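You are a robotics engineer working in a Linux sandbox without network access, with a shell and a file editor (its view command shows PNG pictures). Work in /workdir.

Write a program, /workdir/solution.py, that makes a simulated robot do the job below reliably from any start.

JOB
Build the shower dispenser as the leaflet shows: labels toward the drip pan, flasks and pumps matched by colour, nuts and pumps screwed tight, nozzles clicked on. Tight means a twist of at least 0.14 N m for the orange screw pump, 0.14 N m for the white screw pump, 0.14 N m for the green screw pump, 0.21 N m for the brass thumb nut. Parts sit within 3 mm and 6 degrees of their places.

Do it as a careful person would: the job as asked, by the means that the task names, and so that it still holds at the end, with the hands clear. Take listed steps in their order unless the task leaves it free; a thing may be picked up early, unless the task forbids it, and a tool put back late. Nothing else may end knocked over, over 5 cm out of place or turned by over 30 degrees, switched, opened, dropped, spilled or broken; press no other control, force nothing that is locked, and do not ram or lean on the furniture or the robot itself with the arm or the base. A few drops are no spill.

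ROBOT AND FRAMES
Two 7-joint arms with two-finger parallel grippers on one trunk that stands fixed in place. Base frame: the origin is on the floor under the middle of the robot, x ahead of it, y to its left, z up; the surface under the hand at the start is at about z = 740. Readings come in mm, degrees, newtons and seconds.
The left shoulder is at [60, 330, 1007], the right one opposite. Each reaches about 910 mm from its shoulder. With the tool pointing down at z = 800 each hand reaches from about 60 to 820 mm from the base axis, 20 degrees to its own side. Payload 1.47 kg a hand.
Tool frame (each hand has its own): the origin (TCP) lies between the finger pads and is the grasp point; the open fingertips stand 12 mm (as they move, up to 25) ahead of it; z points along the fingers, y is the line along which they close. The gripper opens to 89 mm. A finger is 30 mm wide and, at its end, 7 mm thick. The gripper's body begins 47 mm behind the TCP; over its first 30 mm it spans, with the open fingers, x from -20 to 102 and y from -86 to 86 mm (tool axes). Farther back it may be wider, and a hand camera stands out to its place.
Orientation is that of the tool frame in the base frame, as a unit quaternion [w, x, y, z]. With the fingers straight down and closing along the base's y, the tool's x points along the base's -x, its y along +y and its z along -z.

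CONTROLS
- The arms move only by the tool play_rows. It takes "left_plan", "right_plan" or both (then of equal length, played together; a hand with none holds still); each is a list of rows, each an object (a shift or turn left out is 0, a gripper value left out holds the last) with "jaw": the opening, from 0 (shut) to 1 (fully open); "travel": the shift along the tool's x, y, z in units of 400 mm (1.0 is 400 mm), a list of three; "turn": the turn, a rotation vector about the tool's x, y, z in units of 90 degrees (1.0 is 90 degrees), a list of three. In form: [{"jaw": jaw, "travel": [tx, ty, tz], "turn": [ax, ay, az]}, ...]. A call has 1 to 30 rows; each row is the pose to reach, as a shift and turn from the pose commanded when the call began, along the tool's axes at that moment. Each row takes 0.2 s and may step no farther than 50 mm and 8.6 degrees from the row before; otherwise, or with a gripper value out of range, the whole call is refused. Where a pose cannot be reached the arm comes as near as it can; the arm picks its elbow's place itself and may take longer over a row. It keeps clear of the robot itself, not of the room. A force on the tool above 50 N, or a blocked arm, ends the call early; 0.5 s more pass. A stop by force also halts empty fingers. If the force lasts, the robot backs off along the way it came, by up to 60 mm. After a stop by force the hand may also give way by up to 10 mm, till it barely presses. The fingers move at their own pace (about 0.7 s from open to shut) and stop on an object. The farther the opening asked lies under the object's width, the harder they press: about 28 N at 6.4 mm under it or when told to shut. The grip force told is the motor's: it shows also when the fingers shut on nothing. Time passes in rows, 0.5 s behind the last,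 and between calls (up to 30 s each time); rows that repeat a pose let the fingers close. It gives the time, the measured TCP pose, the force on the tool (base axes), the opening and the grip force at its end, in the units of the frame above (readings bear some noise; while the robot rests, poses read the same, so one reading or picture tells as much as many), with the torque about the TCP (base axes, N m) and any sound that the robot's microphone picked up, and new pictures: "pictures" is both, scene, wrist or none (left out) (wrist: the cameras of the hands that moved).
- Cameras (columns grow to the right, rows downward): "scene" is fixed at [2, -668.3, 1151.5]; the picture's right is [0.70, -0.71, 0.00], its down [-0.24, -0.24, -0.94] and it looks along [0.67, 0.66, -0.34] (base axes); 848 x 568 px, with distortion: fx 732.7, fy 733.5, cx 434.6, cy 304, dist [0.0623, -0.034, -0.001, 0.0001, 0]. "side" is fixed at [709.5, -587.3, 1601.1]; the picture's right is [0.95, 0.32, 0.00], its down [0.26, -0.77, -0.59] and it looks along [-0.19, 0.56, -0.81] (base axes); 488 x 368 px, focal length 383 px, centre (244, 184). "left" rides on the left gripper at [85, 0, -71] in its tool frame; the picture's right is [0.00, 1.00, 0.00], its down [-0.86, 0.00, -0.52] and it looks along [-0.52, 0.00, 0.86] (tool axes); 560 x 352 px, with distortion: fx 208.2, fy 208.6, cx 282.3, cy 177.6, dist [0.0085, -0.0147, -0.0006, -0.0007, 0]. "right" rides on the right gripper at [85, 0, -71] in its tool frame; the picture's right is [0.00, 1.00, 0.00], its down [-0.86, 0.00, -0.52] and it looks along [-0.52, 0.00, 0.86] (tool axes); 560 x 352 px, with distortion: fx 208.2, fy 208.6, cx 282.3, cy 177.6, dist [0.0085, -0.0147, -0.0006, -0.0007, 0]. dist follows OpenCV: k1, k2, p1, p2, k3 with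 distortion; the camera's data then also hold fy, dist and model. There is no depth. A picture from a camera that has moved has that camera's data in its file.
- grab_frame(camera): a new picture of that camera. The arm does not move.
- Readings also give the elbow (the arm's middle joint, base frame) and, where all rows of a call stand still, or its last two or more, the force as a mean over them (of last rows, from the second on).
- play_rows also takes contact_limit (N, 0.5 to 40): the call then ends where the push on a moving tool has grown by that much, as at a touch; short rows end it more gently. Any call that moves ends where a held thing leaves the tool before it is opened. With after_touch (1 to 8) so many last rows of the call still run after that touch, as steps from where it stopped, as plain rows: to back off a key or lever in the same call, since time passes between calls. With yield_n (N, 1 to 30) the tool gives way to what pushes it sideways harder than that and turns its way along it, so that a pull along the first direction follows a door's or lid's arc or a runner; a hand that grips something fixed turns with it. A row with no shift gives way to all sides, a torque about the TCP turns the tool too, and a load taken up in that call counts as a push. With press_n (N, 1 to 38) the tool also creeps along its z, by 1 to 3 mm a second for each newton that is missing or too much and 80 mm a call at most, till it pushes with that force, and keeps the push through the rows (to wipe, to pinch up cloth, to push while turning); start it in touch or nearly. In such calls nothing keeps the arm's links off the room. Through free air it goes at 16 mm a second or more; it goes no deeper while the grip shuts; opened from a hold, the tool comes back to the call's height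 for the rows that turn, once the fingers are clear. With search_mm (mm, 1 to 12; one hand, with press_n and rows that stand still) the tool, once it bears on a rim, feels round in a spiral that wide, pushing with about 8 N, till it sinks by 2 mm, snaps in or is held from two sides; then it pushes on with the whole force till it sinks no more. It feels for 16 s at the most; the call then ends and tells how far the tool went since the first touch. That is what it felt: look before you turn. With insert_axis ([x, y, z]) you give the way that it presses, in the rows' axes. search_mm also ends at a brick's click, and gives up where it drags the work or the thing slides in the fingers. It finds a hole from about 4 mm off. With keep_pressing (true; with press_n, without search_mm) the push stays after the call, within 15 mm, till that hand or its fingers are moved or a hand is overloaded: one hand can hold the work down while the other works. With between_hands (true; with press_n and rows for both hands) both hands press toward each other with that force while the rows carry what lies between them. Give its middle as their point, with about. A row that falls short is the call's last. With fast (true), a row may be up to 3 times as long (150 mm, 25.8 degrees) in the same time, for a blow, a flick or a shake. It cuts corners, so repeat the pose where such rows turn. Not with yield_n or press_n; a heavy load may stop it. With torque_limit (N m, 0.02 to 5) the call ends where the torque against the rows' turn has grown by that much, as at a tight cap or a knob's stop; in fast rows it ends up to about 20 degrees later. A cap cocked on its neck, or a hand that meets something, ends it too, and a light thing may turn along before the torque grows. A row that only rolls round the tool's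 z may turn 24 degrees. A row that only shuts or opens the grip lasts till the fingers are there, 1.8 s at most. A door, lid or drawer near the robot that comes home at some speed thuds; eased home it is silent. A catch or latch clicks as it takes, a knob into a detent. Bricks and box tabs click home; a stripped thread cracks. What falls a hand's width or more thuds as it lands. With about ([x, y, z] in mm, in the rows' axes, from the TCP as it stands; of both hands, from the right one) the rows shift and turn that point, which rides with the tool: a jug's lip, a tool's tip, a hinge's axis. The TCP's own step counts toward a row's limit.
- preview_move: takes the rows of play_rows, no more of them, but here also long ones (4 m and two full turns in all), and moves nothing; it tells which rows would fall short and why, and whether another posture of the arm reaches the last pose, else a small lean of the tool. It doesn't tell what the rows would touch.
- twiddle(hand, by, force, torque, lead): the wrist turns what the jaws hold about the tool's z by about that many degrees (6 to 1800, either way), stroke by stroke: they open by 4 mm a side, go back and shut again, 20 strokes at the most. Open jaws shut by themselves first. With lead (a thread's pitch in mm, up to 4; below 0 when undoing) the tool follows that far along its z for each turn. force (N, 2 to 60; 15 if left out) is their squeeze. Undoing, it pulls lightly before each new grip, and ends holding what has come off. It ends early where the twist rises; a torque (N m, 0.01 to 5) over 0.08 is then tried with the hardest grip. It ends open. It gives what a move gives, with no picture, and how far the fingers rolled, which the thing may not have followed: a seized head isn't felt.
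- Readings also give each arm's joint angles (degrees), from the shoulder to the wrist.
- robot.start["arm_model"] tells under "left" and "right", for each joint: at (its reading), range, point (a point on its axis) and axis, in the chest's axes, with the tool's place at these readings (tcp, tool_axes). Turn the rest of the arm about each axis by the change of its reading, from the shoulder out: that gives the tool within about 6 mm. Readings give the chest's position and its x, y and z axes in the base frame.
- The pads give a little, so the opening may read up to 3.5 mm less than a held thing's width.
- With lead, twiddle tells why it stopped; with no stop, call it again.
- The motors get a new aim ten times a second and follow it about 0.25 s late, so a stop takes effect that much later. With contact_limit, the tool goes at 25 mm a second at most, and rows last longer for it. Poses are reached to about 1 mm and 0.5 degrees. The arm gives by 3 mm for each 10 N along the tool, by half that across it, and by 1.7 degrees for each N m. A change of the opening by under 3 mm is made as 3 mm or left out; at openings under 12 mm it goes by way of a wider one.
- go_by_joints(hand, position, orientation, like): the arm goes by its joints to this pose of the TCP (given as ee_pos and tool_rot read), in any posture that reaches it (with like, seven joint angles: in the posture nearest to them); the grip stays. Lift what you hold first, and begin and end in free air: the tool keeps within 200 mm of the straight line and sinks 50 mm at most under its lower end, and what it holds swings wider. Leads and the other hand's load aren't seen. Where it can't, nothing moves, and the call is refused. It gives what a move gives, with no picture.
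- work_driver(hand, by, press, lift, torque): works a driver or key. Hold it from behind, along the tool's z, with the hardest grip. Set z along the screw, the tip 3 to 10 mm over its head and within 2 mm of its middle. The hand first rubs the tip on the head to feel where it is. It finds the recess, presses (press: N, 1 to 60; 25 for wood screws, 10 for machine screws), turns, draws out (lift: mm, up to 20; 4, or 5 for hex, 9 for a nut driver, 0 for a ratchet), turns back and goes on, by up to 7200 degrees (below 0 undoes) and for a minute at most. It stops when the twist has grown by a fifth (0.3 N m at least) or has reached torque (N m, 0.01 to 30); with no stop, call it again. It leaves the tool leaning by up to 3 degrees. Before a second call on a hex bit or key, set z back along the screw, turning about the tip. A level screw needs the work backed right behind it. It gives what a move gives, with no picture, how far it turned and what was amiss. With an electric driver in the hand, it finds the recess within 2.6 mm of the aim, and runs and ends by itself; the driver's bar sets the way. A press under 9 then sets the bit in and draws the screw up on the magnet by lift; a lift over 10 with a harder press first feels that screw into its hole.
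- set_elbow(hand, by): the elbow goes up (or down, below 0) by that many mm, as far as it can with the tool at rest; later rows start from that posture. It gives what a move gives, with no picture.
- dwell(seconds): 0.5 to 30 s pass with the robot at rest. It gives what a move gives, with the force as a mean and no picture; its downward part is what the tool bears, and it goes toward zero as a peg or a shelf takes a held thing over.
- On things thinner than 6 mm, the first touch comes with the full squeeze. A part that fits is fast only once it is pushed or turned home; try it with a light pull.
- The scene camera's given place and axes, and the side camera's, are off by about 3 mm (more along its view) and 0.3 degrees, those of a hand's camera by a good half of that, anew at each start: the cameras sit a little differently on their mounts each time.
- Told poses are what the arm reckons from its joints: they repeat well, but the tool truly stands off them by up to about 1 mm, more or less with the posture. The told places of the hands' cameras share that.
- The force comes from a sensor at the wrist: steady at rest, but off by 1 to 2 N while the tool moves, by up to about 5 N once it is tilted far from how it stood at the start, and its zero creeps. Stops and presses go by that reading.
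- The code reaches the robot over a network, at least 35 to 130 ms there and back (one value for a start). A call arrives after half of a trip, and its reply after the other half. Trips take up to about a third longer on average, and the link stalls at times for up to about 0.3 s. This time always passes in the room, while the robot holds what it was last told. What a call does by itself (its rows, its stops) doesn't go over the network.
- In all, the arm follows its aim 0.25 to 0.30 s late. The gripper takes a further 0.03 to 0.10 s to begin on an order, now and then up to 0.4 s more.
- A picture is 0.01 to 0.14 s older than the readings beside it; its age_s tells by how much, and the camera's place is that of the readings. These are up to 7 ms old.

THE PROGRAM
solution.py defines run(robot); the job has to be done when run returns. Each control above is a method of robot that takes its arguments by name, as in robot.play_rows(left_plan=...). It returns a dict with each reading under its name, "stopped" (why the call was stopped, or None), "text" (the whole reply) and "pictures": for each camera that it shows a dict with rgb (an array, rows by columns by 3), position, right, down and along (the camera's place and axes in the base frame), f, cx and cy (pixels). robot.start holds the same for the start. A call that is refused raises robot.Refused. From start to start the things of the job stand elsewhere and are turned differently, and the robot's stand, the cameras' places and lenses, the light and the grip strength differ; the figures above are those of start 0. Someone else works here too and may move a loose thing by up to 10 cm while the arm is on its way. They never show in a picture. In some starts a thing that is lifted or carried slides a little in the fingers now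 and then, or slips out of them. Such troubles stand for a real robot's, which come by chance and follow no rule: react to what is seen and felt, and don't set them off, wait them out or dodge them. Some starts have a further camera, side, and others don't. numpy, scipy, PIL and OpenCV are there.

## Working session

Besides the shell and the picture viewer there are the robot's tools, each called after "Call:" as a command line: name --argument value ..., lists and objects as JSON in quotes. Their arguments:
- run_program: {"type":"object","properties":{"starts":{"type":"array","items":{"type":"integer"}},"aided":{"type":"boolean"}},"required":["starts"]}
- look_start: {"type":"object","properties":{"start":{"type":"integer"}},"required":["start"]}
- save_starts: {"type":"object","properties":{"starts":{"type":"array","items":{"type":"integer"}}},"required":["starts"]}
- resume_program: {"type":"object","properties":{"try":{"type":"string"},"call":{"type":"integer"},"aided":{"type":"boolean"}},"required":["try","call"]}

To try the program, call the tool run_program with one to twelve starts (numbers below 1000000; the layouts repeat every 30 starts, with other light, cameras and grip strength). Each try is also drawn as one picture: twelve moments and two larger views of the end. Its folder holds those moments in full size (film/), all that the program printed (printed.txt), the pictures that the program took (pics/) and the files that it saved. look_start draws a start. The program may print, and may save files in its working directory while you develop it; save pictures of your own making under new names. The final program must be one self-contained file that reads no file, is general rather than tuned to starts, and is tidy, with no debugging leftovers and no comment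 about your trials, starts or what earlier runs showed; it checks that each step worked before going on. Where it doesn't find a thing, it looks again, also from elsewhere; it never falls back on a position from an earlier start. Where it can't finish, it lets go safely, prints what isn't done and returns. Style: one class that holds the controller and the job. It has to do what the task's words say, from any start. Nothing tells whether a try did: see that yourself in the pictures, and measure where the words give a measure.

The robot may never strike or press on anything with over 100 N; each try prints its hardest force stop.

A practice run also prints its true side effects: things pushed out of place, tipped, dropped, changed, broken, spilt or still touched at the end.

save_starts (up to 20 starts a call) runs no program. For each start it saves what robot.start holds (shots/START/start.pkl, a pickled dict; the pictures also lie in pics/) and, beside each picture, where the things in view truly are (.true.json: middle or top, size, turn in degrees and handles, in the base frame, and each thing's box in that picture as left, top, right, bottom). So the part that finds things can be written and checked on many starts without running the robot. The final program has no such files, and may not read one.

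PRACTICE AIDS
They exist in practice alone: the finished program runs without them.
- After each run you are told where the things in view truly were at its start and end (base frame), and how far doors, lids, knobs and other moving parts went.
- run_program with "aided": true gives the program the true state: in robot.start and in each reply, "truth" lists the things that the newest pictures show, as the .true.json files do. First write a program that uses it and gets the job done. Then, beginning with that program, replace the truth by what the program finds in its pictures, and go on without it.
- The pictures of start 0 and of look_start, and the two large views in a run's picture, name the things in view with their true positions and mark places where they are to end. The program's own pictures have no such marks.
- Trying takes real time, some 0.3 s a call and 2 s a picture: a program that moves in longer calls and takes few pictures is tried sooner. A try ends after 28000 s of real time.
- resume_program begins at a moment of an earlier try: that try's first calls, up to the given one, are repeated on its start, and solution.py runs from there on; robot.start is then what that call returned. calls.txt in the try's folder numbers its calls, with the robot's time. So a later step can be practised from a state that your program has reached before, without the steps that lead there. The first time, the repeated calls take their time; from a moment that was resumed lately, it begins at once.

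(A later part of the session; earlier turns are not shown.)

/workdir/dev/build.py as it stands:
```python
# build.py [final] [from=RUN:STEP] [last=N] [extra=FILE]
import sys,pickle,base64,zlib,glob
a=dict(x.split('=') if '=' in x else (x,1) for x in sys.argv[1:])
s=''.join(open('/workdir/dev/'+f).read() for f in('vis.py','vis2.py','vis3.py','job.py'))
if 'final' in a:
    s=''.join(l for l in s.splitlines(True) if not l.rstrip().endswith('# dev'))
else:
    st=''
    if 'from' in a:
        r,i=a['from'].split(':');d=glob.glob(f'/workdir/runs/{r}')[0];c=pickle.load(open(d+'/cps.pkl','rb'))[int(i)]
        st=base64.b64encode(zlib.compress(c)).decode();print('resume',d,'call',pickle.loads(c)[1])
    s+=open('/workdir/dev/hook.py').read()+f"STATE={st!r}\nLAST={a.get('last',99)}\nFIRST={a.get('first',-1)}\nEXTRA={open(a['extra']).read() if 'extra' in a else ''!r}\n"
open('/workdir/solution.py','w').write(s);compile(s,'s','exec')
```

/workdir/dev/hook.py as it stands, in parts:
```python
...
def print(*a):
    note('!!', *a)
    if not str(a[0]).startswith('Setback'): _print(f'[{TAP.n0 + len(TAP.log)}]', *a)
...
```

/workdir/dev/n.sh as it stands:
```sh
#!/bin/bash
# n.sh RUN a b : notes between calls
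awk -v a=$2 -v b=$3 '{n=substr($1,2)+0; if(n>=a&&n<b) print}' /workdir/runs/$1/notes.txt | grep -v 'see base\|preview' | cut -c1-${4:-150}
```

Call:
resume_program --try "038_start68" --call 318

```text
start 68: the program ran to its end; ended at 1369 s after 296 calls; force stops 0; side effects: none; picture: runs/040_start68/film.png
truly, at the start (base frame, mm): dispenser base middle [579.0, -1.0, 809.0], turned -84.0 degrees; square shampoo flask middle [666.0, 378.0, 803.0], turned -102.0 degrees; square conditioner flask middle [643.0, 222.0, 803.0], turned -116.0 degrees; square body wash flask middle [721.0, 187.0, 803.0], turned -118.0 degrees; yoke plate middle [715.0, 0.0, 759.0], turned -90.0 degrees; post sleeve middle [579.0, 254.0, 793.0], turned -108.0 degrees; post sleeve middle [636.0, 309.0, 793.0], turned -60.0 degrees; blue drip pan middle [420.0, 308.0, 750.0], turned -86.0 degrees; drip grid middle [449.0, 83.0, 755.0], turned -95.0 degrees; orange screw pump middle [670.0, -300.0, 803.0], turned -90.0 degrees; black nozzle middle [508.0, -245.0, 749.0], turned -136.0 degrees; white screw pump middle [670.0, -360.0, 803.0], turned -90.0 degrees; black nozzle middle [513.0, -301.0, 749.0], turned -90.0 degrees; green screw pump middle [670.0, -240.0, 803.0], turned -90.0 degrees; black nozzle middle [512.0, -410.0, 749.0], turned -102.0 degrees; brass thumb nut middle [418.0, -154.0, 750.0], turned -119.0 degrees
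truly, at the end (base frame, mm): dispenser base middle [579.0, -1.0, 809.0], turned -84.0 degrees; square shampoo flask middle [601.0, 70.0, 816.0], turned -84.0 degrees; square conditioner flask middle [608.0, 2.0, 816.0], turned -84.0 degrees; square body wash flask middle [615.0, -65.0, 816.0], turned -83.0 degrees; yoke plate middle [466.0, 450.0, 743.0], turned -90.0 degrees; post sleeve middle [621.0, -119.0, 805.0], turned -57.0 degrees; post sleeve middle [596.0, 124.0, 805.0], turned -9.0 degrees; blue drip pan middle [546.0, -4.0, 762.0], turned -84.0 degrees; drip grid middle [547.0, -4.0, 771.0], turned -84.0 degrees; orange screw pump middle [670.0, -300.0, 803.0], turned -90.0 degrees; black nozzle middle [508.0, -245.0, 749.0], turned -136.0 degrees; white screw pump middle [670.0, -360.0, 803.0], turned -90.0 degrees; black nozzle middle [513.0, -301.0, 749.0], turned -90.0 degrees; green screw pump middle [670.0, -240.0, 803.0], turned -90.0 degrees; black nozzle middle [512.0, -410.0, 749.0], turned -102.0 degrees; brass thumb nut middle [418.0, -154.0, 750.0], turned -119.0 degrees
[614] ^^^^^^^^^^^^
  File "solution.py", line 2041, in persist
    if i >= LAST: raise SystemExit('last')
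                  ^^^^^^^^^^^^^^^^^^^^^^^^
SystemExit: last
```

```bash
cd /workdir && bash dev/n.sh 040_start68 0 2000 150 | grep -v "judge\|spot" | head -70
```

```text
[321]  slide [-0.1  0.2 -0. ] 0.78 0.78
[321]  lower [ 0.1  0.3 58.3  0.1  0.   0.2] [0.6, 0.1, -0.6]
[321] !! Setback something is in the way of the white flask
[321] == step 3 flask white t=780.3 cpu=1
[322]  convey [147 177 177 177 177]
[324]  slide [-0.   0.  -0.1] 0.67 0.67
[334]  see flask 2 (0.5 0.3 0.2|-0.4 0.3 -0.3) q0.09 s0.33
[346]  see flask 4 (-0.1 0.4 -2.1|0.2 -0.5 0.7) q0.13 s0.42
[372] found the orange flask (598.8 80.0 788.5|73.2 -67.1 74.3) 90 [604.21  27.62 788.54] 0.74
[372]  see flask 4 (-0.0 -0.0 -0.0|-0.0 0.0 0.0) q0.74 s0.86
[372]  see flask 4 (-0.3 0.3 0.0|0.0 0.0 1.4) q0.62 s0.98
[406] found the white flask (643.6 221.1 740.0|0.0 0.0 153.0) 0 [643.56 221.07 792.65] 0.64
[406]  label [1.  0.4 3.  0.7]
[406]  see flask 4 (0.3 -0.2 0.0|0.0 0.0 -0.5) q0.61 s0.89
[406]  see sleeve 4 (0.1 0.4 0.0|0.0 0.0 0.0) q0.88 s1.00
[406]  see sleeve 4 (0.1 -0.3 0.0|0.0 0.0 0.0) q0.85 s1.00
[406]  see flask 4 (-0.1 0.1 0.0|0.0 0.0 0.4) q0.68 s0.76
[406] holds 114
[410] plan ('right', np.float64(-0.0), np.float64(2.0), np.float64(-3.0), np.float64(40.0), np.float64(1.0), np.float64(53.0)) 9.6
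[410] lay (450.0 225.0 740.0|-0.0 0.0 -180.0) 0 tilts 30 60
[412]  see flask 1 (-0.0 -0.1 1.1|-0.1 0.0 0.0) q0.82 s0.89
[414]  see flask 1 (-0.0 -0.4 0.0|-0.1 0.0 0.0) q0.83 s0.90
[416]  grip 43.9 (-0.3 -0.1 -0.2|-0.0 0.1 0.2)
[418]  convey [ 75 136 147 147 147 147 147 147]
[421]  slide [-0.3  0.5 -0.6] 0.40 0.39
[459] found the orange flask (452.4 224.6 740.0|-0.0 -0.0 -90.2) 0 [452.42 224.6  792.65] 0.51
[459]  label [nan 0.6 8.  0.6]
[463] plan ('left', 8, 90) 5.2
[470]  see flask 1 (1.3 1.3 0.0|0.0 0.0 0.9) q0.57 s1.00
[472]  see flask 1 (0.0 0.4 0.0|0.0 0.0 0.1) q0.59 s1.00
[474]  grip 44.5 (-0.2 -0.3 -0.3|-0.0 -0.2 -0.2)
[476]  convey [ 48  76 151 176]
[478]  slide [-0.2  0.  -0.3] 0.71 0.71
[483]  slide [-0.1  0.1 -0.1] 0.72 0.71
[483]  lower [-0.3  0.2 -0.6  0.1  0.2  0. ] [-1.2, 1.6, 3.0]
[492]  see flask 3 (-0.1 0.1 0.5|0.2 0.3 -0.0) q0.68 s0.93
[492]  label 5.7
[492] == step 3 flask white t=1149.8 cpu=87
[493] plan ('left', 0, 90) 6.4
[495]  see flask 1 (0.1 -0.2 0.0|0.0 0.0 -0.3) q0.75 s0.83
[497]  see flask 1 (0.1 -0.0 0.0|0.0 0.0 0.3) q0.74 s0.79
[499]  grip 43.9 (0.1 -0.3 0.1|0.3 0.0 0.2)
[501]  convey [ 94 150 176 177 177]
[503]  slide [-0.2 -0.1  0.1] 0.68 0.66
[508]  slide [-0.   0.1  0.7] 0.73 0.71
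[508]  lower [ 0.2 -0.4  0.8  0.   0.2 -0.1] [0.2, 0.4, 2.0]
[517]  see flask 3 (0.1 -0.2 0.9|0.2 0.3 0.6) q0.56 s0.68
[517]  label 3.4
[517] == step 4 flask green t=1194.1 cpu=90
[518] plan ('left', 8, 180) 4.7
[518] aside (615.0 450.0 740.0|0.0 0.0 0.0)
[520]  see flask 1 (-0.3 0.3 0.0|0.0 0.0 0.4) q0.63 s0.97
[522]  see flask 1 (0.1 0.0 0.0|0.0 0.0 -0.0) q0.53 s0.98
[524]  grip 43.9 (-0.5 0.2 0.2|-0.0 0.0 0.2)
[526]  convey [ 48  69 144 144 144 144]
[528]  slide [-0.   0.1  0. ] 0.71 0.71
[534] plan ('left', 8, 90) 4.5
[537]  see flask 1 (1.0 0.2 0.0|0.0 0.0 -0.4) q0.75 s1.00
[539]  see flask 1 (-0.1 0.8 0.0|0.0 0.0 0.3) q0.63 s1.00
[541]  grip 43.9 (0.4 -0.2 0.2|-0.1 -0.1 -0.0)
[543]  convey [ 48  94 144 144 144 175 176 176 176]
[546]  slide [-2.9 18.7  0.1] 0.65 0.18
[550]  slide [-2.7 19.3  1.2] 0.62 0.20
[550]  lower [ 1.2 -1.1 10.1 -0.6 -0.2  0.1] [-0.1, 2.9, -1.3]
[555]  slide [-2.6 19.4  1.7] 0.60 0.18
[555]  lower [-0.6 -1.3 -0.6 -0.9  0.3 -0. ] [-1.1, 3.0, 1.9]
[564]  see flask 3 (-0.4 -0.4 1.1|-0.2 0.2 1.0) q0.61 s0.92
[564]  label 6.3
[564] == step 5 sleeve black t=1278.9 cpu=94
[565] plan ('left', 0, 45) 3.2
```

```bash
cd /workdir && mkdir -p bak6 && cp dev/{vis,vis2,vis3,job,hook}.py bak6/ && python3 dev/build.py
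```

```text
(no output)
```

Call:
run_program --starts '[78,79,80,81,82,83,84,85,86,87,88,89]'

```text
start 78: the program ran to its end; ended at 1882 s after 687 calls; force stops 0; side effects: none; picture: runs/041_start78/film.png
truly, at the start (base frame, mm): dispenser base middle [565.0, -20.0, 809.0], turned -76.0 degrees; square shampoo flask middle [617.0, 440.0, 803.0], turned -91.0 degrees; square conditioner flask middle [654.0, 222.0, 803.0], turned -70.0 degrees; square body wash flask middle [576.0, 360.0, 803.0], turned -94.0 degrees; yoke plate middle [715.0, 0.0, 759.0], turned -90.0 degrees; post sleeve middle [535.0, 177.0, 793.0], turned -102.0 degrees; post sleeve middle [585.0, 280.0, 793.0], turned -85.0 degrees; blue drip pan middle [495.0, 310.0, 750.0], turned -95.0 degrees; drip grid middle [428.0, 73.0, 755.0], turned -88.0 degrees; orange screw pump middle [670.0, -300.0, 803.0], turned -90.0 degrees; black nozzle middle [532.0, -236.0, 749.0], turned -108.0 degrees; white screw pump middle [670.0, -360.0, 803.0], turned -90.0 degrees; black nozzle middle [552.0, -304.0, 749.0], turned -86.0 degrees; green screw pump middle [670.0, -240.0, 803.0], turned -90.0 degrees; black nozzle middle [517.0, -361.0, 749.0], turned -60.0 degrees; brass thumb nut middle [458.0, -224.0, 750.0], turned -107.0 degrees
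truly, at the end (base frame, mm): dispenser base middle [564.0, -21.0, 809.0], turned -76.0 degrees; square shampoo flask middle [577.0, 53.0, 815.0], turned -76.0 degrees; square conditioner flask middle [593.0, -13.0, 815.0], turned -76.0 degrees; square body wash flask middle [609.0, -79.0, 815.0], turned -76.0 degrees; yoke plate middle [593.0, -13.0, 861.0], turned -76.0 degrees; post sleeve middle [622.0, -132.0, 805.0], turned -74.0 degrees; post sleeve middle [563.0, 105.0, 805.0], turned -27.0 degrees; blue drip pan middle [533.0, -29.0, 762.0], turned -76.0 degrees; drip grid middle [533.0, -30.0, 771.0], turned -76.0 degrees; orange screw pump middle [577.0, 53.0, 848.0], turned -61.0 degrees; black nozzle middle [563.0, 50.0, 900.0], turned -76.0 degrees; white screw pump middle [593.0, -13.0, 848.0], turned -47.0 degrees; black nozzle middle [595.0, -83.0, 900.0], turned -76.0 degrees; green screw pump middle [609.0, -79.0, 848.0], turned -75.0 degrees; black nozzle middle [579.0, -16.0, 900.0], turned -77.0 degrees; brass thumb nut middle [563.0, 105.0, 874.0], turned -98.0 degrees
[686] The dispenser is built.

start 79: the program ran to its end; ended at 1751 s after 670 calls; force stops 0; side effects: none; picture: runs/041_start79/film.png
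truly, at the start (base frame, mm): dispenser base middle [564.0, -39.0, 809.0], turned -102.0 degrees; square shampoo flask middle [714.0, 414.0, 803.0], turned -110.0 degrees; square conditioner flask middle [668.0, 187.0, 803.0], turned -98.0 degrees; square body wash flask middle [635.0, 356.0, 803.0], turned -116.0 degrees; yoke plate middle [715.0, 0.0, 759.0], turned -90.0 degrees; post sleeve middle [577.0, 184.0, 793.0], turned -104.0 degrees; post sleeve middle [683.0, 249.0, 793.0], turned -98.0 degrees; blue drip pan middle [492.0, 320.0, 750.0], turned -97.0 degrees; drip grid middle [411.0, -13.0, 755.0], turned -94.0 degrees; orange screw pump middle [670.0, -300.0, 803.0], turned -90.0 degrees; black nozzle middle [575.0, -255.0, 749.0], turned -105.0 degrees; white screw pump middle [670.0, -360.0, 803.0], turned -90.0 degrees; black nozzle middle [498.0, -224.0, 749.0], turned -87.0 degrees; green screw pump middle [670.0, -240.0, 803.0], turned -90.0 degrees; black nozzle middle [581.0, -309.0, 749.0], turned -81.0 degrees; brass thumb nut middle [424.0, -258.0, 750.0], turned -64.0 degrees
truly, at the end (base frame, mm): dispenser base middle [564.0, -39.0, 809.0], turned -102.0 degrees; square shampoo flask middle [607.0, 22.0, 815.0], turned -102.0 degrees; square conditioner flask middle [592.0, -45.0, 815.0], turned -101.0 degrees; square body wash flask middle [579.0, -111.0, 815.0], turned -102.0 degrees; yoke plate middle [593.0, -45.0, 861.0], turned -102.0 degrees; post sleeve middle [568.0, -163.0, 805.0], turned -70.0 degrees; post sleeve middle [617.0, 76.0, 805.0], turned -64.0 degrees; blue drip pan middle [532.0, -32.0, 762.0], turned -102.0 degrees; drip grid middle [532.0, -33.0, 771.0], turned -101.0 degrees; orange screw pump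 middle [607.0, 22.0, 848.0], turned -55.0 degrees; black nozzle middle [593.0, 25.0, 900.0], turned -101.0 degrees; white screw pump middle [592.0, -45.0, 848.0], turned -56.0 degrees; black nozzle middle [578.0, -42.0, 900.0], turned -101.0 degrees; green screw pump middle [579.0, -111.0, 848.0], turned -87.0 degrees; black nozzle middle [565.0, -108.0, 900.0], turned -102.0 degrees; brass thumb nut middle [617.0, 75.0, 874.0], turned -40.0 degrees
[669] The dispenser is built.

start 80: the program ran to its end; ended at 1789 s after 645 calls; force stops 0; side effects: none; picture: runs/041_start80/film.png
truly, at the start (base frame, mm): dispenser base middle [544.0, -9.0, 809.0], turned -91.0 degrees; square shampoo flask middle [728.0, 342.0, 803.0], turned -90.0 degrees; square conditioner flask middle [663.0, 233.0, 803.0], turned -88.0 degrees; square body wash flask middle [781.0, 224.0, 803.0], turned -102.0 degrees; yoke plate middle [715.0, 0.0, 759.0], turned -90.0 degrees; post sleeve middle [558.0, 214.0, 793.0], turned -81.0 degrees; post sleeve middle [607.0, 171.0, 793.0], turned -65.0 degrees; blue drip pan middle [482.0, 248.0, 750.0], turned -89.0 degrees; drip grid middle [425.0, 68.0, 755.0], turned -90.0 degrees; orange screw pump middle [670.0, -300.0, 803.0], turned -90.0 degrees; black nozzle middle [556.0, -222.0, 749.0], turned -101.0 degrees; white screw pump middle [670.0, -360.0, 803.0], turned -90.0 degrees; black nozzle middle [483.0, -277.0, 749.0], turned -99.0 degrees; green screw pump middle [670.0, -240.0, 803.0], turned -90.0 degrees; black nozzle middle [558.0, -285.0, 749.0], turned -106.0 degrees; brass thumb nut middle [487.0, -204.0, 750.0], turned -117.0 degrees
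truly, at the end (base frame, mm): dispenser base middle [544.0, -9.0, 809.0], turned -91.0 degrees; square shampoo flask middle [574.0, 59.0, 815.0], turned -91.0 degrees; square conditioner flask middle [573.0, -9.0, 815.0], turned -91.0 degrees; square body wash flask middle [572.0, -77.0, 815.0], turned -91.0 degrees; yoke plate middle [574.0, -10.0, 861.0], turned -91.0 degrees; post sleeve middle [572.0, -131.0, 805.0], turned -37.0 degrees; post sleeve middle [575.0, 113.0, 805.0], turned 9.0 degrees; blue drip pan middle [510.0, -9.0, 762.0], turned -91.0 degrees; drip grid middle [509.0, -8.0, 771.0], turned -91.0 degrees; orange screw pump middle [574.0, 59.0, 848.0], turned -45.0 degrees; black nozzle middle [560.0, 59.0, 900.0], turned -90.0 degrees; white screw pump middle [573.0, -9.0, 848.0], turned -45.0 degrees; black nozzle middle [558.0, -77.0, 900.0], turned -91.0 degrees; green screw pump middle [572.0, -77.0, 848.0], turned -76.0 degrees; black nozzle middle [559.0, -9.0, 900.0], turned -90.0 degrees; brass thumb nut middle [575.0, 113.0, 874.0], turned -96.0 degrees
[644] The dispenser is built.

start 81: the program ran to its end; ended at 1716 s after 637 calls; force stops 0; side effects: none; picture: runs/041_start81/film.png
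truly, at the start (base frame, mm): dispenser base middle [559.0, -37.0, 809.0], turned -79.0 degrees; square shampoo flask middle [589.0, 404.0, 803.0], turned -109.0 degrees; square conditioner flask middle [667.0, 234.0, 803.0], turned -81.0 degrees; square body wash flask middle [744.0, 234.0, 803.0], turned -59.0 degrees; yoke plate middle [715.0, 0.0, 759.0], turned -90.0 degrees; post sleeve middle [642.0, 158.0, 793.0], turned -107.0 degrees; post sleeve middle [536.0, 300.0, 793.0], turned -104.0 degrees; blue drip pan middle [422.0, 259.0, 750.0], turned -81.0 degrees; drip grid middle [431.0, 67.0, 755.0], turned -96.0 degrees; orange screw pump middle [670.0, -300.0, 803.0], turned -90.0 degrees; black nozzle middle [488.0, -250.0, 749.0], turned -77.0 degrees; white screw pump middle [670.0, -360.0, 803.0], turned -90.0 degrees; black nozzle middle [558.0, -322.0, 749.0], turned -99.0 degrees; green screw pump middle [670.0, -240.0, 803.0], turned -90.0 degrees; black nozzle middle [509.0, -418.0, 749.0], turned -114.0 degrees; brass thumb nut middle [413.0, -134.0, 750.0], turned -75.0 degrees
truly, at the end (base frame, mm): dispenser base middle [559.0, -37.0, 809.0], turned -79.0 degrees; square shampoo flask middle [575.0, 36.0, 815.0], turned -79.0 degrees; square conditioner flask middle [588.0, -31.0, 815.0], turned -79.0 degrees; square body wash flask middle [601.0, -97.0, 815.0], turned -79.0 degrees; yoke plate middle [588.0, -32.0, 861.0], turned -79.0 degrees; post sleeve middle [612.0, -151.0, 805.0], turned -72.0 degrees; post sleeve middle [564.0, 89.0, 805.0], turned -48.0 degrees; blue drip pan middle [527.0, -43.0, 762.0], turned -78.0 degrees; drip grid middle [528.0, -44.0, 771.0], turned -79.0 degrees; orange screw pump middle [575.0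, 36.0, 848.0], turned -52.0 degrees; black nozzle middle [561.0, 33.0, 900.0], turned -79.0 degrees; white screw pump middle [588.0, -31.0, 848.0], turned -48.0 degrees; black nozzle middle [587.0, -100.0, 900.0], turned -79.0 degrees; green screw pump middle [601.0, -97.0, 848.0], turned -79.0 degrees; black nozzle middle [574.0, -34.0, 900.0], turned -80.0 degrees; brass thumb nut middle [564.0, 88.0, 874.0], turned -57.0 degrees
[636] The dispenser is built.

start 82: the program ran to its end; ended at 1634 s after 626 calls; force stops 0; side effects: none; picture: runs/041_start82/film.png
truly, at the start (base frame, mm): dispenser base middle [559.0, 27.0, 809.0], turned -93.0 degrees; square shampoo flask middle [712.0, 388.0, 803.0], turned -54.0 degrees; square conditioner flask middle [679.0, 227.0, 803.0], turned -67.0 degrees; square body wash flask middle [630.0, 337.0, 803.0], turned -93.0 degrees; yoke plate middle [715.0, 0.0, 759.0], turned -90.0 degrees; post sleeve middle [495.0, 216.0, 793.0], turned -112.0 degrees; post sleeve middle [558.0, 253.0, 793.0], turned -72.0 degrees; blue drip pan middle [420.0, 235.0, 750.0], turned -94.0 degrees; drip grid middle [435.0, 2.0, 755.0], turned -81.0 degrees; orange screw pump middle [670.0, -300.0, 803.0], turned -90.0 degrees; black nozzle middle [546.0, -229.0, 749.0], turned -110.0 degrees; white screw pump middle [670.0, -360.0, 803.0], turned -90.0 degrees; black nozzle middle [579.0, -324.0, 749.0], turned -102.0 degrees; green screw pump middle [670.0, -240.0, 803.0], turned -90.0 degrees; black nozzle middle [450.0, -397.0, 749.0], turned -102.0 degrees; brass thumb nut middle [461.0, -206.0, 750.0], turned -110.0 degrees
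truly, at the end (base frame, mm): dispenser base middle [559.0, 27.0, 809.0], turned -93.0 degrees; square shampoo flask middle [593.0, 94.0, 815.0], turned -93.0 degrees; square conditioner flask middle [589.0, 26.0, 815.0], turned -93.0 degrees; square body wash flask middle [585.0, -42.0, 815.0], turned -93.0 degrees; yoke plate middle [588.0, 25.0, 861.0], turned -93.0 degrees; post sleeve middle [581.0, -96.0, 805.0], turned -71.0 degrees; post sleeve middle [595.0, 147.0, 805.0], turned -31.0 degrees; blue drip pan middle [526.0, 29.0, 762.0], turned -93.0 degrees; drip grid middle [526.0, 29.0, 771.0], turned -93.0 degrees; orange screw pump middle [593.0, 94.0, 848.0], turned -54.0 degrees; black nozzle middle [578.0, 94.0, 900.0], turned -93.0 degrees; white screw pump middle [589.0, 26.0, 848.0], turned -49.0 degrees; black nozzle middle [571.0, -41.0, 900.0], turned -94.0 degrees; green screw pump middle [585.0, -42.0, 848.0], turned -78.0 degrees; black nozzle middle [574.0, 27.0, 900.0], turned -94.0 degrees; brass thumb nut middle [595.0, 147.0, 874.0], turned -94.0 degrees
[625] The dispenser is built.

start 83: the program ran to its end; ended at 1913 s after 717 calls; force stops 1, the hardest at 52 N; side effects: none; picture: runs/041_start83/film.png
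truly, at the start (base frame, mm): dispenser base middle [561.0, -44.0, 809.0], turned -99.0 degrees; square shampoo flask middle [596.0, 411.0, 803.0], turned -97.0 degrees; square conditioner flask middle [536.0, 158.0, 803.0], turned -60.0 degrees; square body wash flask middle [655.0, 300.0, 803.0], turned -59.0 degrees; yoke plate middle [715.0, 0.0, 759.0], turned -90.0 degrees; post sleeve middle [463.0, 217.0, 793.0], turned -64.0 degrees; post sleeve middle [584.0, 263.0, 793.0], turned -91.0 degrees; blue drip pan middle [516.0, 312.0, 750.0], turned -90.0 degrees; drip grid middle [427.0, 47.0, 755.0], turned -100.0 degrees; orange screw pump middle [670.0, -300.0, 803.0], turned -90.0 degrees; black nozzle middle [549.0, -232.0, 749.0], turned -102.0 degrees; white screw pump middle [670.0, -360.0, 803.0], turned -90.0 degrees; black nozzle middle [567.0, -281.0, 749.0], turned -75.0 degrees; green screw pump middle [670.0, -240.0, 803.0], turned -90.0 degrees; black nozzle middle [494.0, -381.0, 749.0], turned -100.0 degrees; brass thumb nut middle [490.0, -264.0, 750.0], turned -96.0 degrees
truly, at the end (base frame, mm): dispenser base middle [561.0, -44.0, 809.0], turned -99.0 degrees; square shampoo flask middle [601.0, 18.0, 815.0], turned -99.0 degrees; square conditioner flask middle [590.0, -49.0, 815.0], turned -100.0 degrees; square body wash flask middle [579.0, -116.0, 815.0], turned -99.0 degrees; yoke plate middle [590.0, -48.0, 861.0], turned -99.0 degrees; post sleeve middle [570.0, -170.0, 805.0], turned 168.0 degrees; post sleeve middle [610.0, 72.0, 805.0], turned -55.0 degrees; blue drip pan middle [529.0, -39.0, 762.0], turned -99.0 degrees; drip grid middle [529.0, -40.0, 771.0], turned -99.0 degrees; orange screw pump middle [601.0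, 18.0, 848.0], turned -54.0 degrees; black nozzle middle [565.0, -113.0, 900.0], turned -100.0 degrees; white screw pump middle [590.0, -49.0, 848.0], turned -54.0 degrees; black nozzle middle [576.0, -46.0, 900.0], turned -101.0 degrees; green screw pump middle [579.0, -116.0, 848.0], turned -84.0 degrees; black nozzle middle [587.0, 21.0, 900.0], turned -100.0 degrees; brass thumb nut middle [570.0, -169.0, 874.0], turned -101.0 degrees
[716] The dispenser is built.

start 84: the program ran to its end; ended at 1911 s after 763 calls; force stops 0; side effects: none; picture: runs/041_start84/film.png
truly, at the start (base frame, mm): dispenser base middle [565.0, -48.0, 809.0], turned -97.0 degrees; square shampoo flask middle [646.0, 437.0, 803.0], turned -76.0 degrees; square conditioner flask middle [540.0, 153.0, 803.0], turned -64.0 degrees; square body wash flask middle [710.0, 242.0, 803.0], turned -77.0 degrees; yoke plate middle [715.0, 0.0, 759.0], turned -90.0 degrees; post sleeve middle [445.0, 147.0, 793.0], turned -58.0 degrees; post sleeve middle [604.0, 337.0, 793.0], turned -120.0 degrees; blue drip pan middle [496.0, 322.0, 750.0], turned -81.0 degrees; drip grid middle [428.0, -53.0, 755.0], turned -103.0 degrees; orange screw pump middle [670.0, -300.0, 803.0], turned -90.0 degrees; black nozzle middle [580.0, -243.0, 749.0], turned -103.0 degrees; white screw pump middle [670.0, -360.0, 803.0], turned -90.0 degrees; black nozzle middle [580.0, -316.0, 749.0], turned -113.0 degrees; green screw pump middle [670.0, -240.0, 803.0], turned -90.0 degrees; black nozzle middle [431.0, -336.0, 749.0], turned -62.0 degrees; brass thumb nut middle [466.0, -237.0, 750.0], turned -99.0 degrees
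truly, at the end (base frame, mm): dispenser base middle [564.0, -48.0, 809.0], turned -97.0 degrees; square shampoo flask middle [602.0, 16.0, 815.0], turned -97.0 degrees; square conditioner flask middle [594.0, -51.0, 815.0], turned -97.0 degrees; square body wash flask middle [585.0, -119.0, 815.0], turned -97.0 degrees; yoke plate middle [593.0, -52.0, 861.0], turned -97.0 degrees; post sleeve middle [609.0, 70.0, 805.0], turned -6.0 degrees; post sleeve middle [578.0, -173.0, 805.0], turned -97.0 degrees; blue drip pan middle [532.0, -43.0, 762.0], turned -97.0 degrees; drip grid middle [532.0, -45.0, 771.0], turned -97.0 degrees; orange screw pump middle [602.0, 16.0, 848.0], turned -57.0 degrees; black nozzle middle [571.0, -117.0, 900.0], turned -98.0 degrees; white screw pump middle [594.0, -51.0, 848.0], turned -63.0 degrees; black nozzle middle [588.0, 18.0, 900.0], turned -97.0 degrees; green screw pump middle [585.0, -119.0, 848.0], turned -82.0 degrees; black nozzle middle [580.0, -49.0, 900.0], turned -97.0 degrees; brass thumb nut middle [578.0, -173.0, 874.0], turned -109.0 degrees
[762] The dispenser is built.

start 85: the program ran to its end; ended at 1604 s after 609 calls; force stops 0; side effects: none; picture: runs/041_start85/film.png
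truly, at the start (base frame, mm): dispenser base middle [579.0, -7.0, 809.0], turned -74.0 degrees; square shampoo flask middle [765.0, 289.0, 803.0], turned -47.0 degrees; square conditioner flask middle [702.0, 217.0, 803.0], turned -82.0 degrees; square body wash flask middle [653.0, 327.0, 803.0], turned -63.0 degrees; yoke plate middle [715.0, 0.0, 759.0], turned -90.0 degrees; post sleeve middle [536.0, 246.0, 793.0], turned -90.0 degrees; post sleeve middle [619.0, 240.0, 793.0], turned -68.0 degrees; blue drip pan middle [428.0, 287.0, 750.0], turned -87.0 degrees; drip grid middle [427.0, -22.0, 755.0], turned -83.0 degrees; orange screw pump middle [670.0, -300.0, 803.0], turned -90.0 degrees; black nozzle middle [482.0, -248.0, 749.0], turned -120.0 degrees; white screw pump middle [670.0, -360.0, 803.0], turned -90.0 degrees; black nozzle middle [581.0, -251.0, 749.0], turned -67.0 degrees; green screw pump middle [670.0, -240.0, 803.0], turned -90.0 degrees; black nozzle middle [455.0, -382.0, 749.0], turned -111.0 degrees; brass thumb nut middle [419.0, -177.0, 750.0], turned -89.0 degrees
truly, at the end (base frame, mm): dispenser base middle [579.0, -7.0, 809.0], turned -74.0 degrees; square shampoo flask middle [588.0, 66.0, 815.0], turned -75.0 degrees; square conditioner flask middle [607.0, 1.0, 815.0], turned -74.0 degrees; square body wash flask middle [625.0, -64.0, 815.0], turned -74.0 degrees; yoke plate middle [607.0, 0.0, 861.0], turned -74.0 degrees; post sleeve middle [640.0, -117.0, 805.0], turned -30.0 degrees; post sleeve middle [574.0, 118.0, 805.0], turned -7.0 degrees; blue drip pan middle [547.0, -17.0, 762.0], turned -74.0 degrees; drip grid middle [548.0, -15.0, 771.0], turned -74.0 degrees; orange screw pump middle [588.0, 66.0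, 848.0], turned -59.0 degrees; black nozzle middle [575.0, 62.0, 900.0], turned -74.0 degrees; white screw pump middle [607.0, 1.0, 848.0], turned -44.0 degrees; black nozzle middle [612.0, -68.0, 900.0], turned -74.0 degrees; green screw pump middle [625.0, -64.0, 848.0], turned -74.0 degrees; black nozzle middle [593.0, -3.0, 900.0], turned -74.0 degrees; brass thumb nut middle [574.0, 118.0, 874.0], turned -69.0 degrees
[608] The dispenser is built.

start 86: the program ran to its end; ended at 1800 s after 672 calls; force stops 0; side effects: none; picture: runs/041_start86/film.png
truly, at the start (base frame, mm): dispenser base middle [557.0, 15.0, 809.0], turned -86.0 degrees; square shampoo flask middle [677.0, 383.0, 803.0], turned -95.0 degrees; square conditioner flask middle [723.0, 231.0, 803.0], turned -81.0 degrees; square body wash flask middle [676.0, 319.0, 803.0], turned -100.0 degrees; yoke plate middle [715.0, 0.0, 759.0], turned -90.0 degrees; post sleeve middle [645.0, 188.0, 793.0], turned -114.0 degrees; post sleeve middle [581.0, 212.0, 793.0], turned -62.0 degrees; blue drip pan middle [499.0, 349.0, 750.0], turned -81.0 degrees; drip grid middle [432.0, -42.0, 755.0], turned -100.0 degrees; orange screw pump middle [670.0, -300.0, 803.0], turned -90.0 degrees; black nozzle middle [502.0, -250.0, 749.0], turned -91.0 degrees; white screw pump middle [670.0, -360.0, 803.0], turned -90.0 degrees; black nozzle middle [545.0, -315.0, 749.0], turned -72.0 degrees; green screw pump middle [670.0, -240.0, 803.0], turned -90.0 degrees; black nozzle middle [555.0, -396.0, 749.0], turned -97.0 degrees; brass thumb nut middle [463.0, -194.0, 750.0], turned -80.0 degrees
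truly, at the end (base frame, mm): dispenser base middle [557.0, 15.0, 809.0], turned -86.0 degrees; square shampoo flask middle [581.0, 86.0, 815.0], turned -86.0 degrees; square conditioner flask middle [586.0, 18.0, 815.0], turned -86.0 degrees; square body wash flask middle [591.0, -50.0, 815.0], turned -86.0 degrees; yoke plate middle [586.0, 17.0, 861.0], turned -86.0 degrees; post sleeve middle [578.0, 139.0, 805.0], turned -49.0 degrees; post sleeve middle [595.0, -104.0, 805.0], turned -12.0 degrees; blue drip pan middle [524.0, 14.0, 762.0], turned -86.0 degrees; drip grid middle [525.0, 12.0, 771.0], turned -86.0 degrees; orange screw pump middle [581.0, 86.0, 848.0], turned -42.0 degrees; black nozzle middle [567.0, 85.0, 900.0], turned -87.0 degrees; white screw pump middle [586.0, 18.0, 848.0], turned -42.0 degrees; black nozzle middle [572.0, 17.0, 900.0], turned -87.0 degrees; green screw pump middle [591.0, -50.0, 848.0], turned -71.0 degrees; black nozzle middle [576.0, -51.0, 900.0], turned -87.0 degrees; brass thumb nut middle [577.0, 139.0, 874.0], turned -56.0 degrees
[671] The dispenser is built.

start 87: the program ran to its end; ended at 1623 s after 611 calls; force stops 0; side effects: none; picture: runs/041_start87/film.png
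truly, at the start (base frame, mm): dispenser base middle [542.0, 17.0, 809.0], turned -94.0 degrees; square shampoo flask middle [589.0, 373.0, 803.0], turned -119.0 degrees; square conditioner flask middle [695.0, 221.0, 803.0], turned -109.0 degrees; square body wash flask middle [723.0, 310.0, 803.0], turned -96.0 degrees; yoke plate middle [715.0, 0.0, 759.0], turned -90.0 degrees; post sleeve middle [607.0, 191.0, 793.0], turned -85.0 degrees; post sleeve middle [526.0, 241.0, 793.0], turned -120.0 degrees; blue drip pan middle [451.0, 332.0, 750.0], turned -97.0 degrees; drip grid middle [426.0, 24.0, 755.0], turned -85.0 degrees; orange screw pump middle [670.0, -300.0, 803.0], turned -90.0 degrees; black nozzle middle [513.0, -192.0, 749.0], turned -82.0 degrees; white screw pump middle [670.0, -360.0, 803.0], turned -90.0 degrees; black nozzle middle [539.0, -266.0, 749.0], turned -64.0 degrees; green screw pump middle [670.0, -240.0, 803.0], turned -90.0 degrees; black nozzle middle [511.0, -357.0, 749.0], turned -104.0 degrees; brass thumb nut middle [407.0, -124.0, 750.0], turned -85.0 degrees
truly, at the end (base frame, mm): dispenser base middle [542.0, 17.0, 809.0], turned -94.0 degrees; square shampoo flask middle [575.0, 84.0, 815.0], turned -93.0 degrees; square conditioner flask middle [571.0, 16.0, 815.0], turned -94.0 degrees; square body wash flask middle [566.0, -52.0, 815.0], turned -94.0 degrees; yoke plate middle [571.0, 14.0, 861.0], turned -94.0 degrees; post sleeve middle [563.0, -106.0, 805.0], turned -44.0 degrees; post sleeve middle [579.0, 137.0, 805.0], turned -79.0 degrees; blue drip pan middle [509.0, 19.0, 762.0], turned -94.0 degrees; drip grid middle [509.0, 19.0, 771.0], turned -94.0 degrees; orange screw pump middle [575.0,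 84.0, 848.0], turned -48.0 degrees; black nozzle middle [557.0, 17.0, 900.0], turned -95.0 degrees; white screw pump middle [571.0, 16.0, 848.0], turned -49.0 degrees; black nozzle middle [552.0, -51.0, 900.0], turned -93.0 degrees; green screw pump middle [566.0, -52.0, 848.0], turned -78.0 degrees; black nozzle middle [561.0, 85.0, 900.0], turned -95.0 degrees; brass thumb nut middle [579.0, 137.0, 874.0], turned -67.0 degrees
[610] The dispenser is built.

start 88: the program ran to its end; ended at 1699 s after 609 calls; force stops 0; side effects: none; picture: runs/041_start88/film.png
truly, at the start (base frame, mm): dispenser base middle [569.0, -38.0, 809.0], turned -80.0 degrees; square shampoo flask middle [581.0, 432.0, 803.0], turned -98.0 degrees; square conditioner flask middle [603.0, 153.0, 803.0], turned -99.0 degrees; square body wash flask middle [681.0, 244.0, 803.0], turned -80.0 degrees; yoke plate middle [715.0, 0.0, 759.0], turned -90.0 degrees; post sleeve middle [467.0, 198.0, 793.0], turned -109.0 degrees; post sleeve middle [588.0, 304.0, 793.0], turned -76.0 degrees; blue drip pan middle [462.0, 333.0, 750.0], turned -74.0 degrees; drip grid middle [438.0, -13.0, 755.0], turned -98.0 degrees; orange screw pump middle [670.0, -300.0, 803.0], turned -90.0 degrees; black nozzle middle [562.0, -249.0, 749.0], turned -104.0 degrees; white screw pump middle [670.0, -360.0, 803.0], turned -90.0 degrees; black nozzle middle [462.0, -326.0, 749.0], turned -86.0 degrees; green screw pump middle [670.0, -240.0, 803.0], turned -90.0 degrees; black nozzle middle [472.0, -370.0, 749.0], turned -80.0 degrees; brass thumb nut middle [412.0, -192.0, 750.0], turned -60.0 degrees
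truly, at the end (base frame, mm): dispenser base middle [569.0, -38.0, 809.0], turned -80.0 degrees; square shampoo flask middle [586.0, 34.0, 815.0], turned -80.0 degrees; square conditioner flask middle [598.0, -33.0, 815.0], turned -80.0 degrees; square body wash flask middle [610.0, -100.0, 815.0], turned -80.0 degrees; yoke plate middle [598.0, -33.0, 861.0], turned -80.0 degrees; post sleeve middle [576.0, 87.0, 805.0], turned -38.0 degrees; post sleeve middle [620.0, -153.0, 805.0], turned -35.0 degrees; blue drip pan middle [536.0, -45.0, 762.0], turned -80.0 degrees; drip grid middle [538.0, -45.0, 771.0], turned -80.0 degrees; orange screw pump middle [586.0, 34.0, 848.0], turned -65.0 degrees; black nozzle middle [572.0, 31.0, 900.0], turned -79.0 degrees; white screw pump middle [598.0, -33.0, 848.0], turned -50.0 degrees; black nozzle middle [596.0, -102.0, 900.0], turned -80.0 degrees; green screw pump middle [610.0, -100.0, 848.0], turned -82.0 degrees; black nozzle middle [584.0, -35.0, 900.0], turned -80.0 degrees; brass thumb nut middle [576.0, 87.0, 874.0], turned -43.0 degrees
[608] The dispenser is built.

start 89: the program ran to its end; ended at 1767 s after 639 calls; force stops 0; side effects: none; picture: runs/041_start89/film.png
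truly, at the start (base frame, mm): dispenser base middle [596.0, 21.0, 809.0], turned -96.0 degrees; square shampoo flask middle [750.0, 284.0, 803.0], turned -50.0 degrees; square conditioner flask middle [673.0, 241.0, 803.0], turned -86.0 degrees; square body wash flask middle [662.0, 350.0, 803.0], turned -111.0 degrees; yoke plate middle [715.0, 0.0, 759.0], turned -90.0 degrees; post sleeve middle [614.0, 196.0, 793.0], turned -110.0 degrees; post sleeve middle [569.0, 230.0, 793.0], turned -77.0 degrees; blue drip pan middle [468.0, 312.0, 750.0], turned -79.0 degrees; drip grid middle [430.0, -21.0, 755.0], turned -89.0 degrees; orange screw pump middle [670.0, -300.0, 803.0], turned -90.0 degrees; black nozzle middle [470.0, -223.0, 749.0], turned -87.0 degrees; white screw pump middle [670.0, -360.0, 803.0], turned -90.0 degrees; black nozzle middle [494.0, -280.0, 749.0], turned -69.0 degrees; green screw pump middle [670.0, -240.0, 803.0], turned -90.0 degrees; black nozzle middle [534.0, -415.0, 749.0], turned -51.0 degrees; brass thumb nut middle [484.0, -136.0, 750.0], turned -105.0 degrees
truly, at the end (base frame, mm): dispenser base middle [595.0, 21.0, 809.0], turned -96.0 degrees; square shampoo flask middle [631.0, 86.0, 815.0], turned -96.0 degrees; square conditioner flask middle [625.0, 18.0, 815.0], turned -96.0 degrees; square body wash flask middle [618.0, -50.0, 815.0], turned -96.0 degrees; yoke plate middle [624.0, 17.0, 861.0], turned -96.0 degrees; post sleeve middle [612.0, -104.0, 805.0], turned -85.0 degrees; post sleeve middle [637.0, 139.0, 805.0], turned -97.0 degrees; blue drip pan middle [563.0, 24.0, 762.0], turned -96.0 degrees; drip grid middle [563.0, 23.0, 771.0], turned -96.0 degrees; orange screw pump middle [631.0,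 86.0, 848.0], turned -51.0 degrees; black nozzle middle [617.0, 87.0, 900.0], turned -95.0 degrees; white screw pump middle [625.0, 18.0, 848.0], turned -50.0 degrees; black nozzle middle [604.0, -48.0, 900.0], turned -96.0 degrees; green screw pump middle [618.0, -50.0, 848.0], turned -65.0 degrees; black nozzle middle [610.0, 19.0, 900.0], turned -95.0 degrees; brass thumb nut middle [636.0, 139.0, 874.0], turned -91.0 degrees
[638] The dispenser is built.
```

```bash
cd /workdir; for s in 78 79 80 81 82 83 84 85 86 87 88 89; do echo "$s: $(grep -h 'Setback\|REVIEW\|aside' runs/041_start$s/notes.txt | sed 's/!! Setback: //; s/the //g' | cut -c1-50 | tr '\n' ' ')"; done; grep -h " press " runs/041_start*/notes.txt | grep -v "press 10" | awk '{print $3,$4,$5,$8,$9}' | tr '\n' ';'; echo; grep -n "press 3" runs/041_start83/notes.txt
python3 - <<'E'
import glob,re,numpy as np
from collections import defaultdict
D=defaultdict(list)
for f in glob.glob('runs/04[1]_start*/notes.txt')+glob.glob('runs/038_start*/notes.txt'):
    for l in open(f):
        m=re.match(r'\[\d+\]\s+see (\w+) 3 \((.*?)\)',l)
        if m: D[m[1]].append([float(x) for x in m[2].replace('|',' ').split()])
np.set_printoptions(precision=1,suppress=True)
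for k,v in D.items(): v=np.array(v);print(k,len(v),'mean',v.mean(0),'sd',v.std(0),'max',abs(v).max(0),'maxr',np.hypot(v[:,0],v[:,1]).max().round(1))
E
```

```text
78: [40] pan is not where it was. [130] pan had to be moved first. 
79: [547] nozzle is not where it was. 
80: [92] grid slipped out of fingers. [184] aside (480.0 350.0 740.0|0.0 0.0 0.0) 
81: 
82: 
83: [510] nozzle slipped out of fingers. [673] nozzle had to be moved first. 
84: [314] nut is not where it was. [494] white pump does not go on. 
85: [88] aside (450.0 450.0 740.0|0.0 0.0 0.0) 
86: [592] nozzle slipped out of fingers. 
87: 
88: [87] aside (450.0 425.0 740.0|0.0 0.0 0.0) 
89: [91] aside (465.0 450.0 740.0|0.0 0.0 0.0) [256] left hand did not get where it should. 
30 1.2 True 1.0] True;30 1.2 True 1.2] True;30 1.4 True 1.9] True;30 2.2 True 3.0] True;30 2.2 True 1.6] True;30 3.0 True 0.4] True;30 2.6 True 0.5] True;30 2.4 True 1.1] True;30 2.8 True 0.8] True;30 1.3 True 2.7] True;30 0.9 True 2.0] True;30 0.9 True 2.1] True;30 -2.5 True 1.9] True;30 -1.3 True 2.5] True;30 -1.8 True 1.5] True;30 0.8 True 1.5] True;30 3.4 True -0.1] True;30 4.7 False 2.0] True;38 1.6 True 3.1] True;30 1.6 True 0.4] True;30 5.4 False 1.7] True;38 2.1 True 2.2] True;30 4.1 True -1.0] True;30 1.7 True 0.7] True;30 4.0 True 0.1] True;30 3.6 True 0.2] True;30 1.3 True 1.8] True;30 2.2 True 3.6] True;30 1.7 True 1.6] True;30 2.2 True 1.8] True;30 2.6 True 2.3] True;30 3.0 False 2.3] True;30 1.5 True 1.2] True;30 1.5 True 2.0] True;30 1.7 True 1.3] True;30 1.3 True 1.7] True;30 1.6 True 2.9] True;30 1.3 True 2.4] True;
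292:[577]  press 30 0.8 True [0.6, -1.2, 1.5] True
309:[613]  press 30 3.4 True [0.3, -1.2, -0.1] True
383:[701]  press 30 4.7 False [0.4, -1.8, 2.0] True
385:[705]  press 38 1.6 True [-1.2, -1.9, 3.1] True
pan 24 mean [-0.   0.1 -0.5 -0.2  0.2 -0. ] sd [0.3 0.4 0.8 0.5 0.5 0.2] max [0.8 0.8 3.1 1.5 1.2 0.4] maxr 0.9
grid 24 mean [ 0.5 -0.3  1.2 -0.   0.4  0. ] sd [0.6 0.7 0.3 0.2 0.3 0.2] max [1.9 1.3 1.9 0.7 0.9 0.4] maxr 2.1
flask 70 mean [-0.1 -0.3  0.4 -0.   0.2  0.2] sd [0.3 0.5 0.6 0.2 0.1 0.4] max [0.8 1.2 1.5 0.4 0.5 1.7] maxr 1.3
sleeve 46 mean [0.  0.1 1.6 0.1 0.1 0. ] sd [0.3 0.5 0.5 0.2 0.2 0. ] max [0.8 1.1 2.6 0.5 0.6 0. ] maxr 1.1
yoke 23 mean [ 0.6 -0.2  1.4 -0.1 -0.5  0. ] sd [0.3 0.7 0.4 0.1 0.4 0.1] max [1.3 1.4 2.2 0.5 1.7 0.3] maxr 1.5
nut 46 mean [0.  0.1 1.3 0.  0.  0. ] sd [0.4 0.3 0.4 0.2 0.2 0. ] max [1.2 0.7 2.2 0.4 0.4 0. ] maxr 1.3
pump 69 mean [ 0.2  0.2  0.7 -0.1  0.2  0. ] sd [0.4 0.3 0.4 0.2 0.2 0. ] max [1.5 0.8 1.5 0.9 0.7 0. ] maxr 1.5
nozzle 68 mean [ 0.3  0.9  1.4 -0.2  0.9 -0. ] sd [0.4 0.4 0.5 0.2 0.2 0.6] max [1.8 1.9 2.5 0.7 1.6 1.8] maxr 2.5
```

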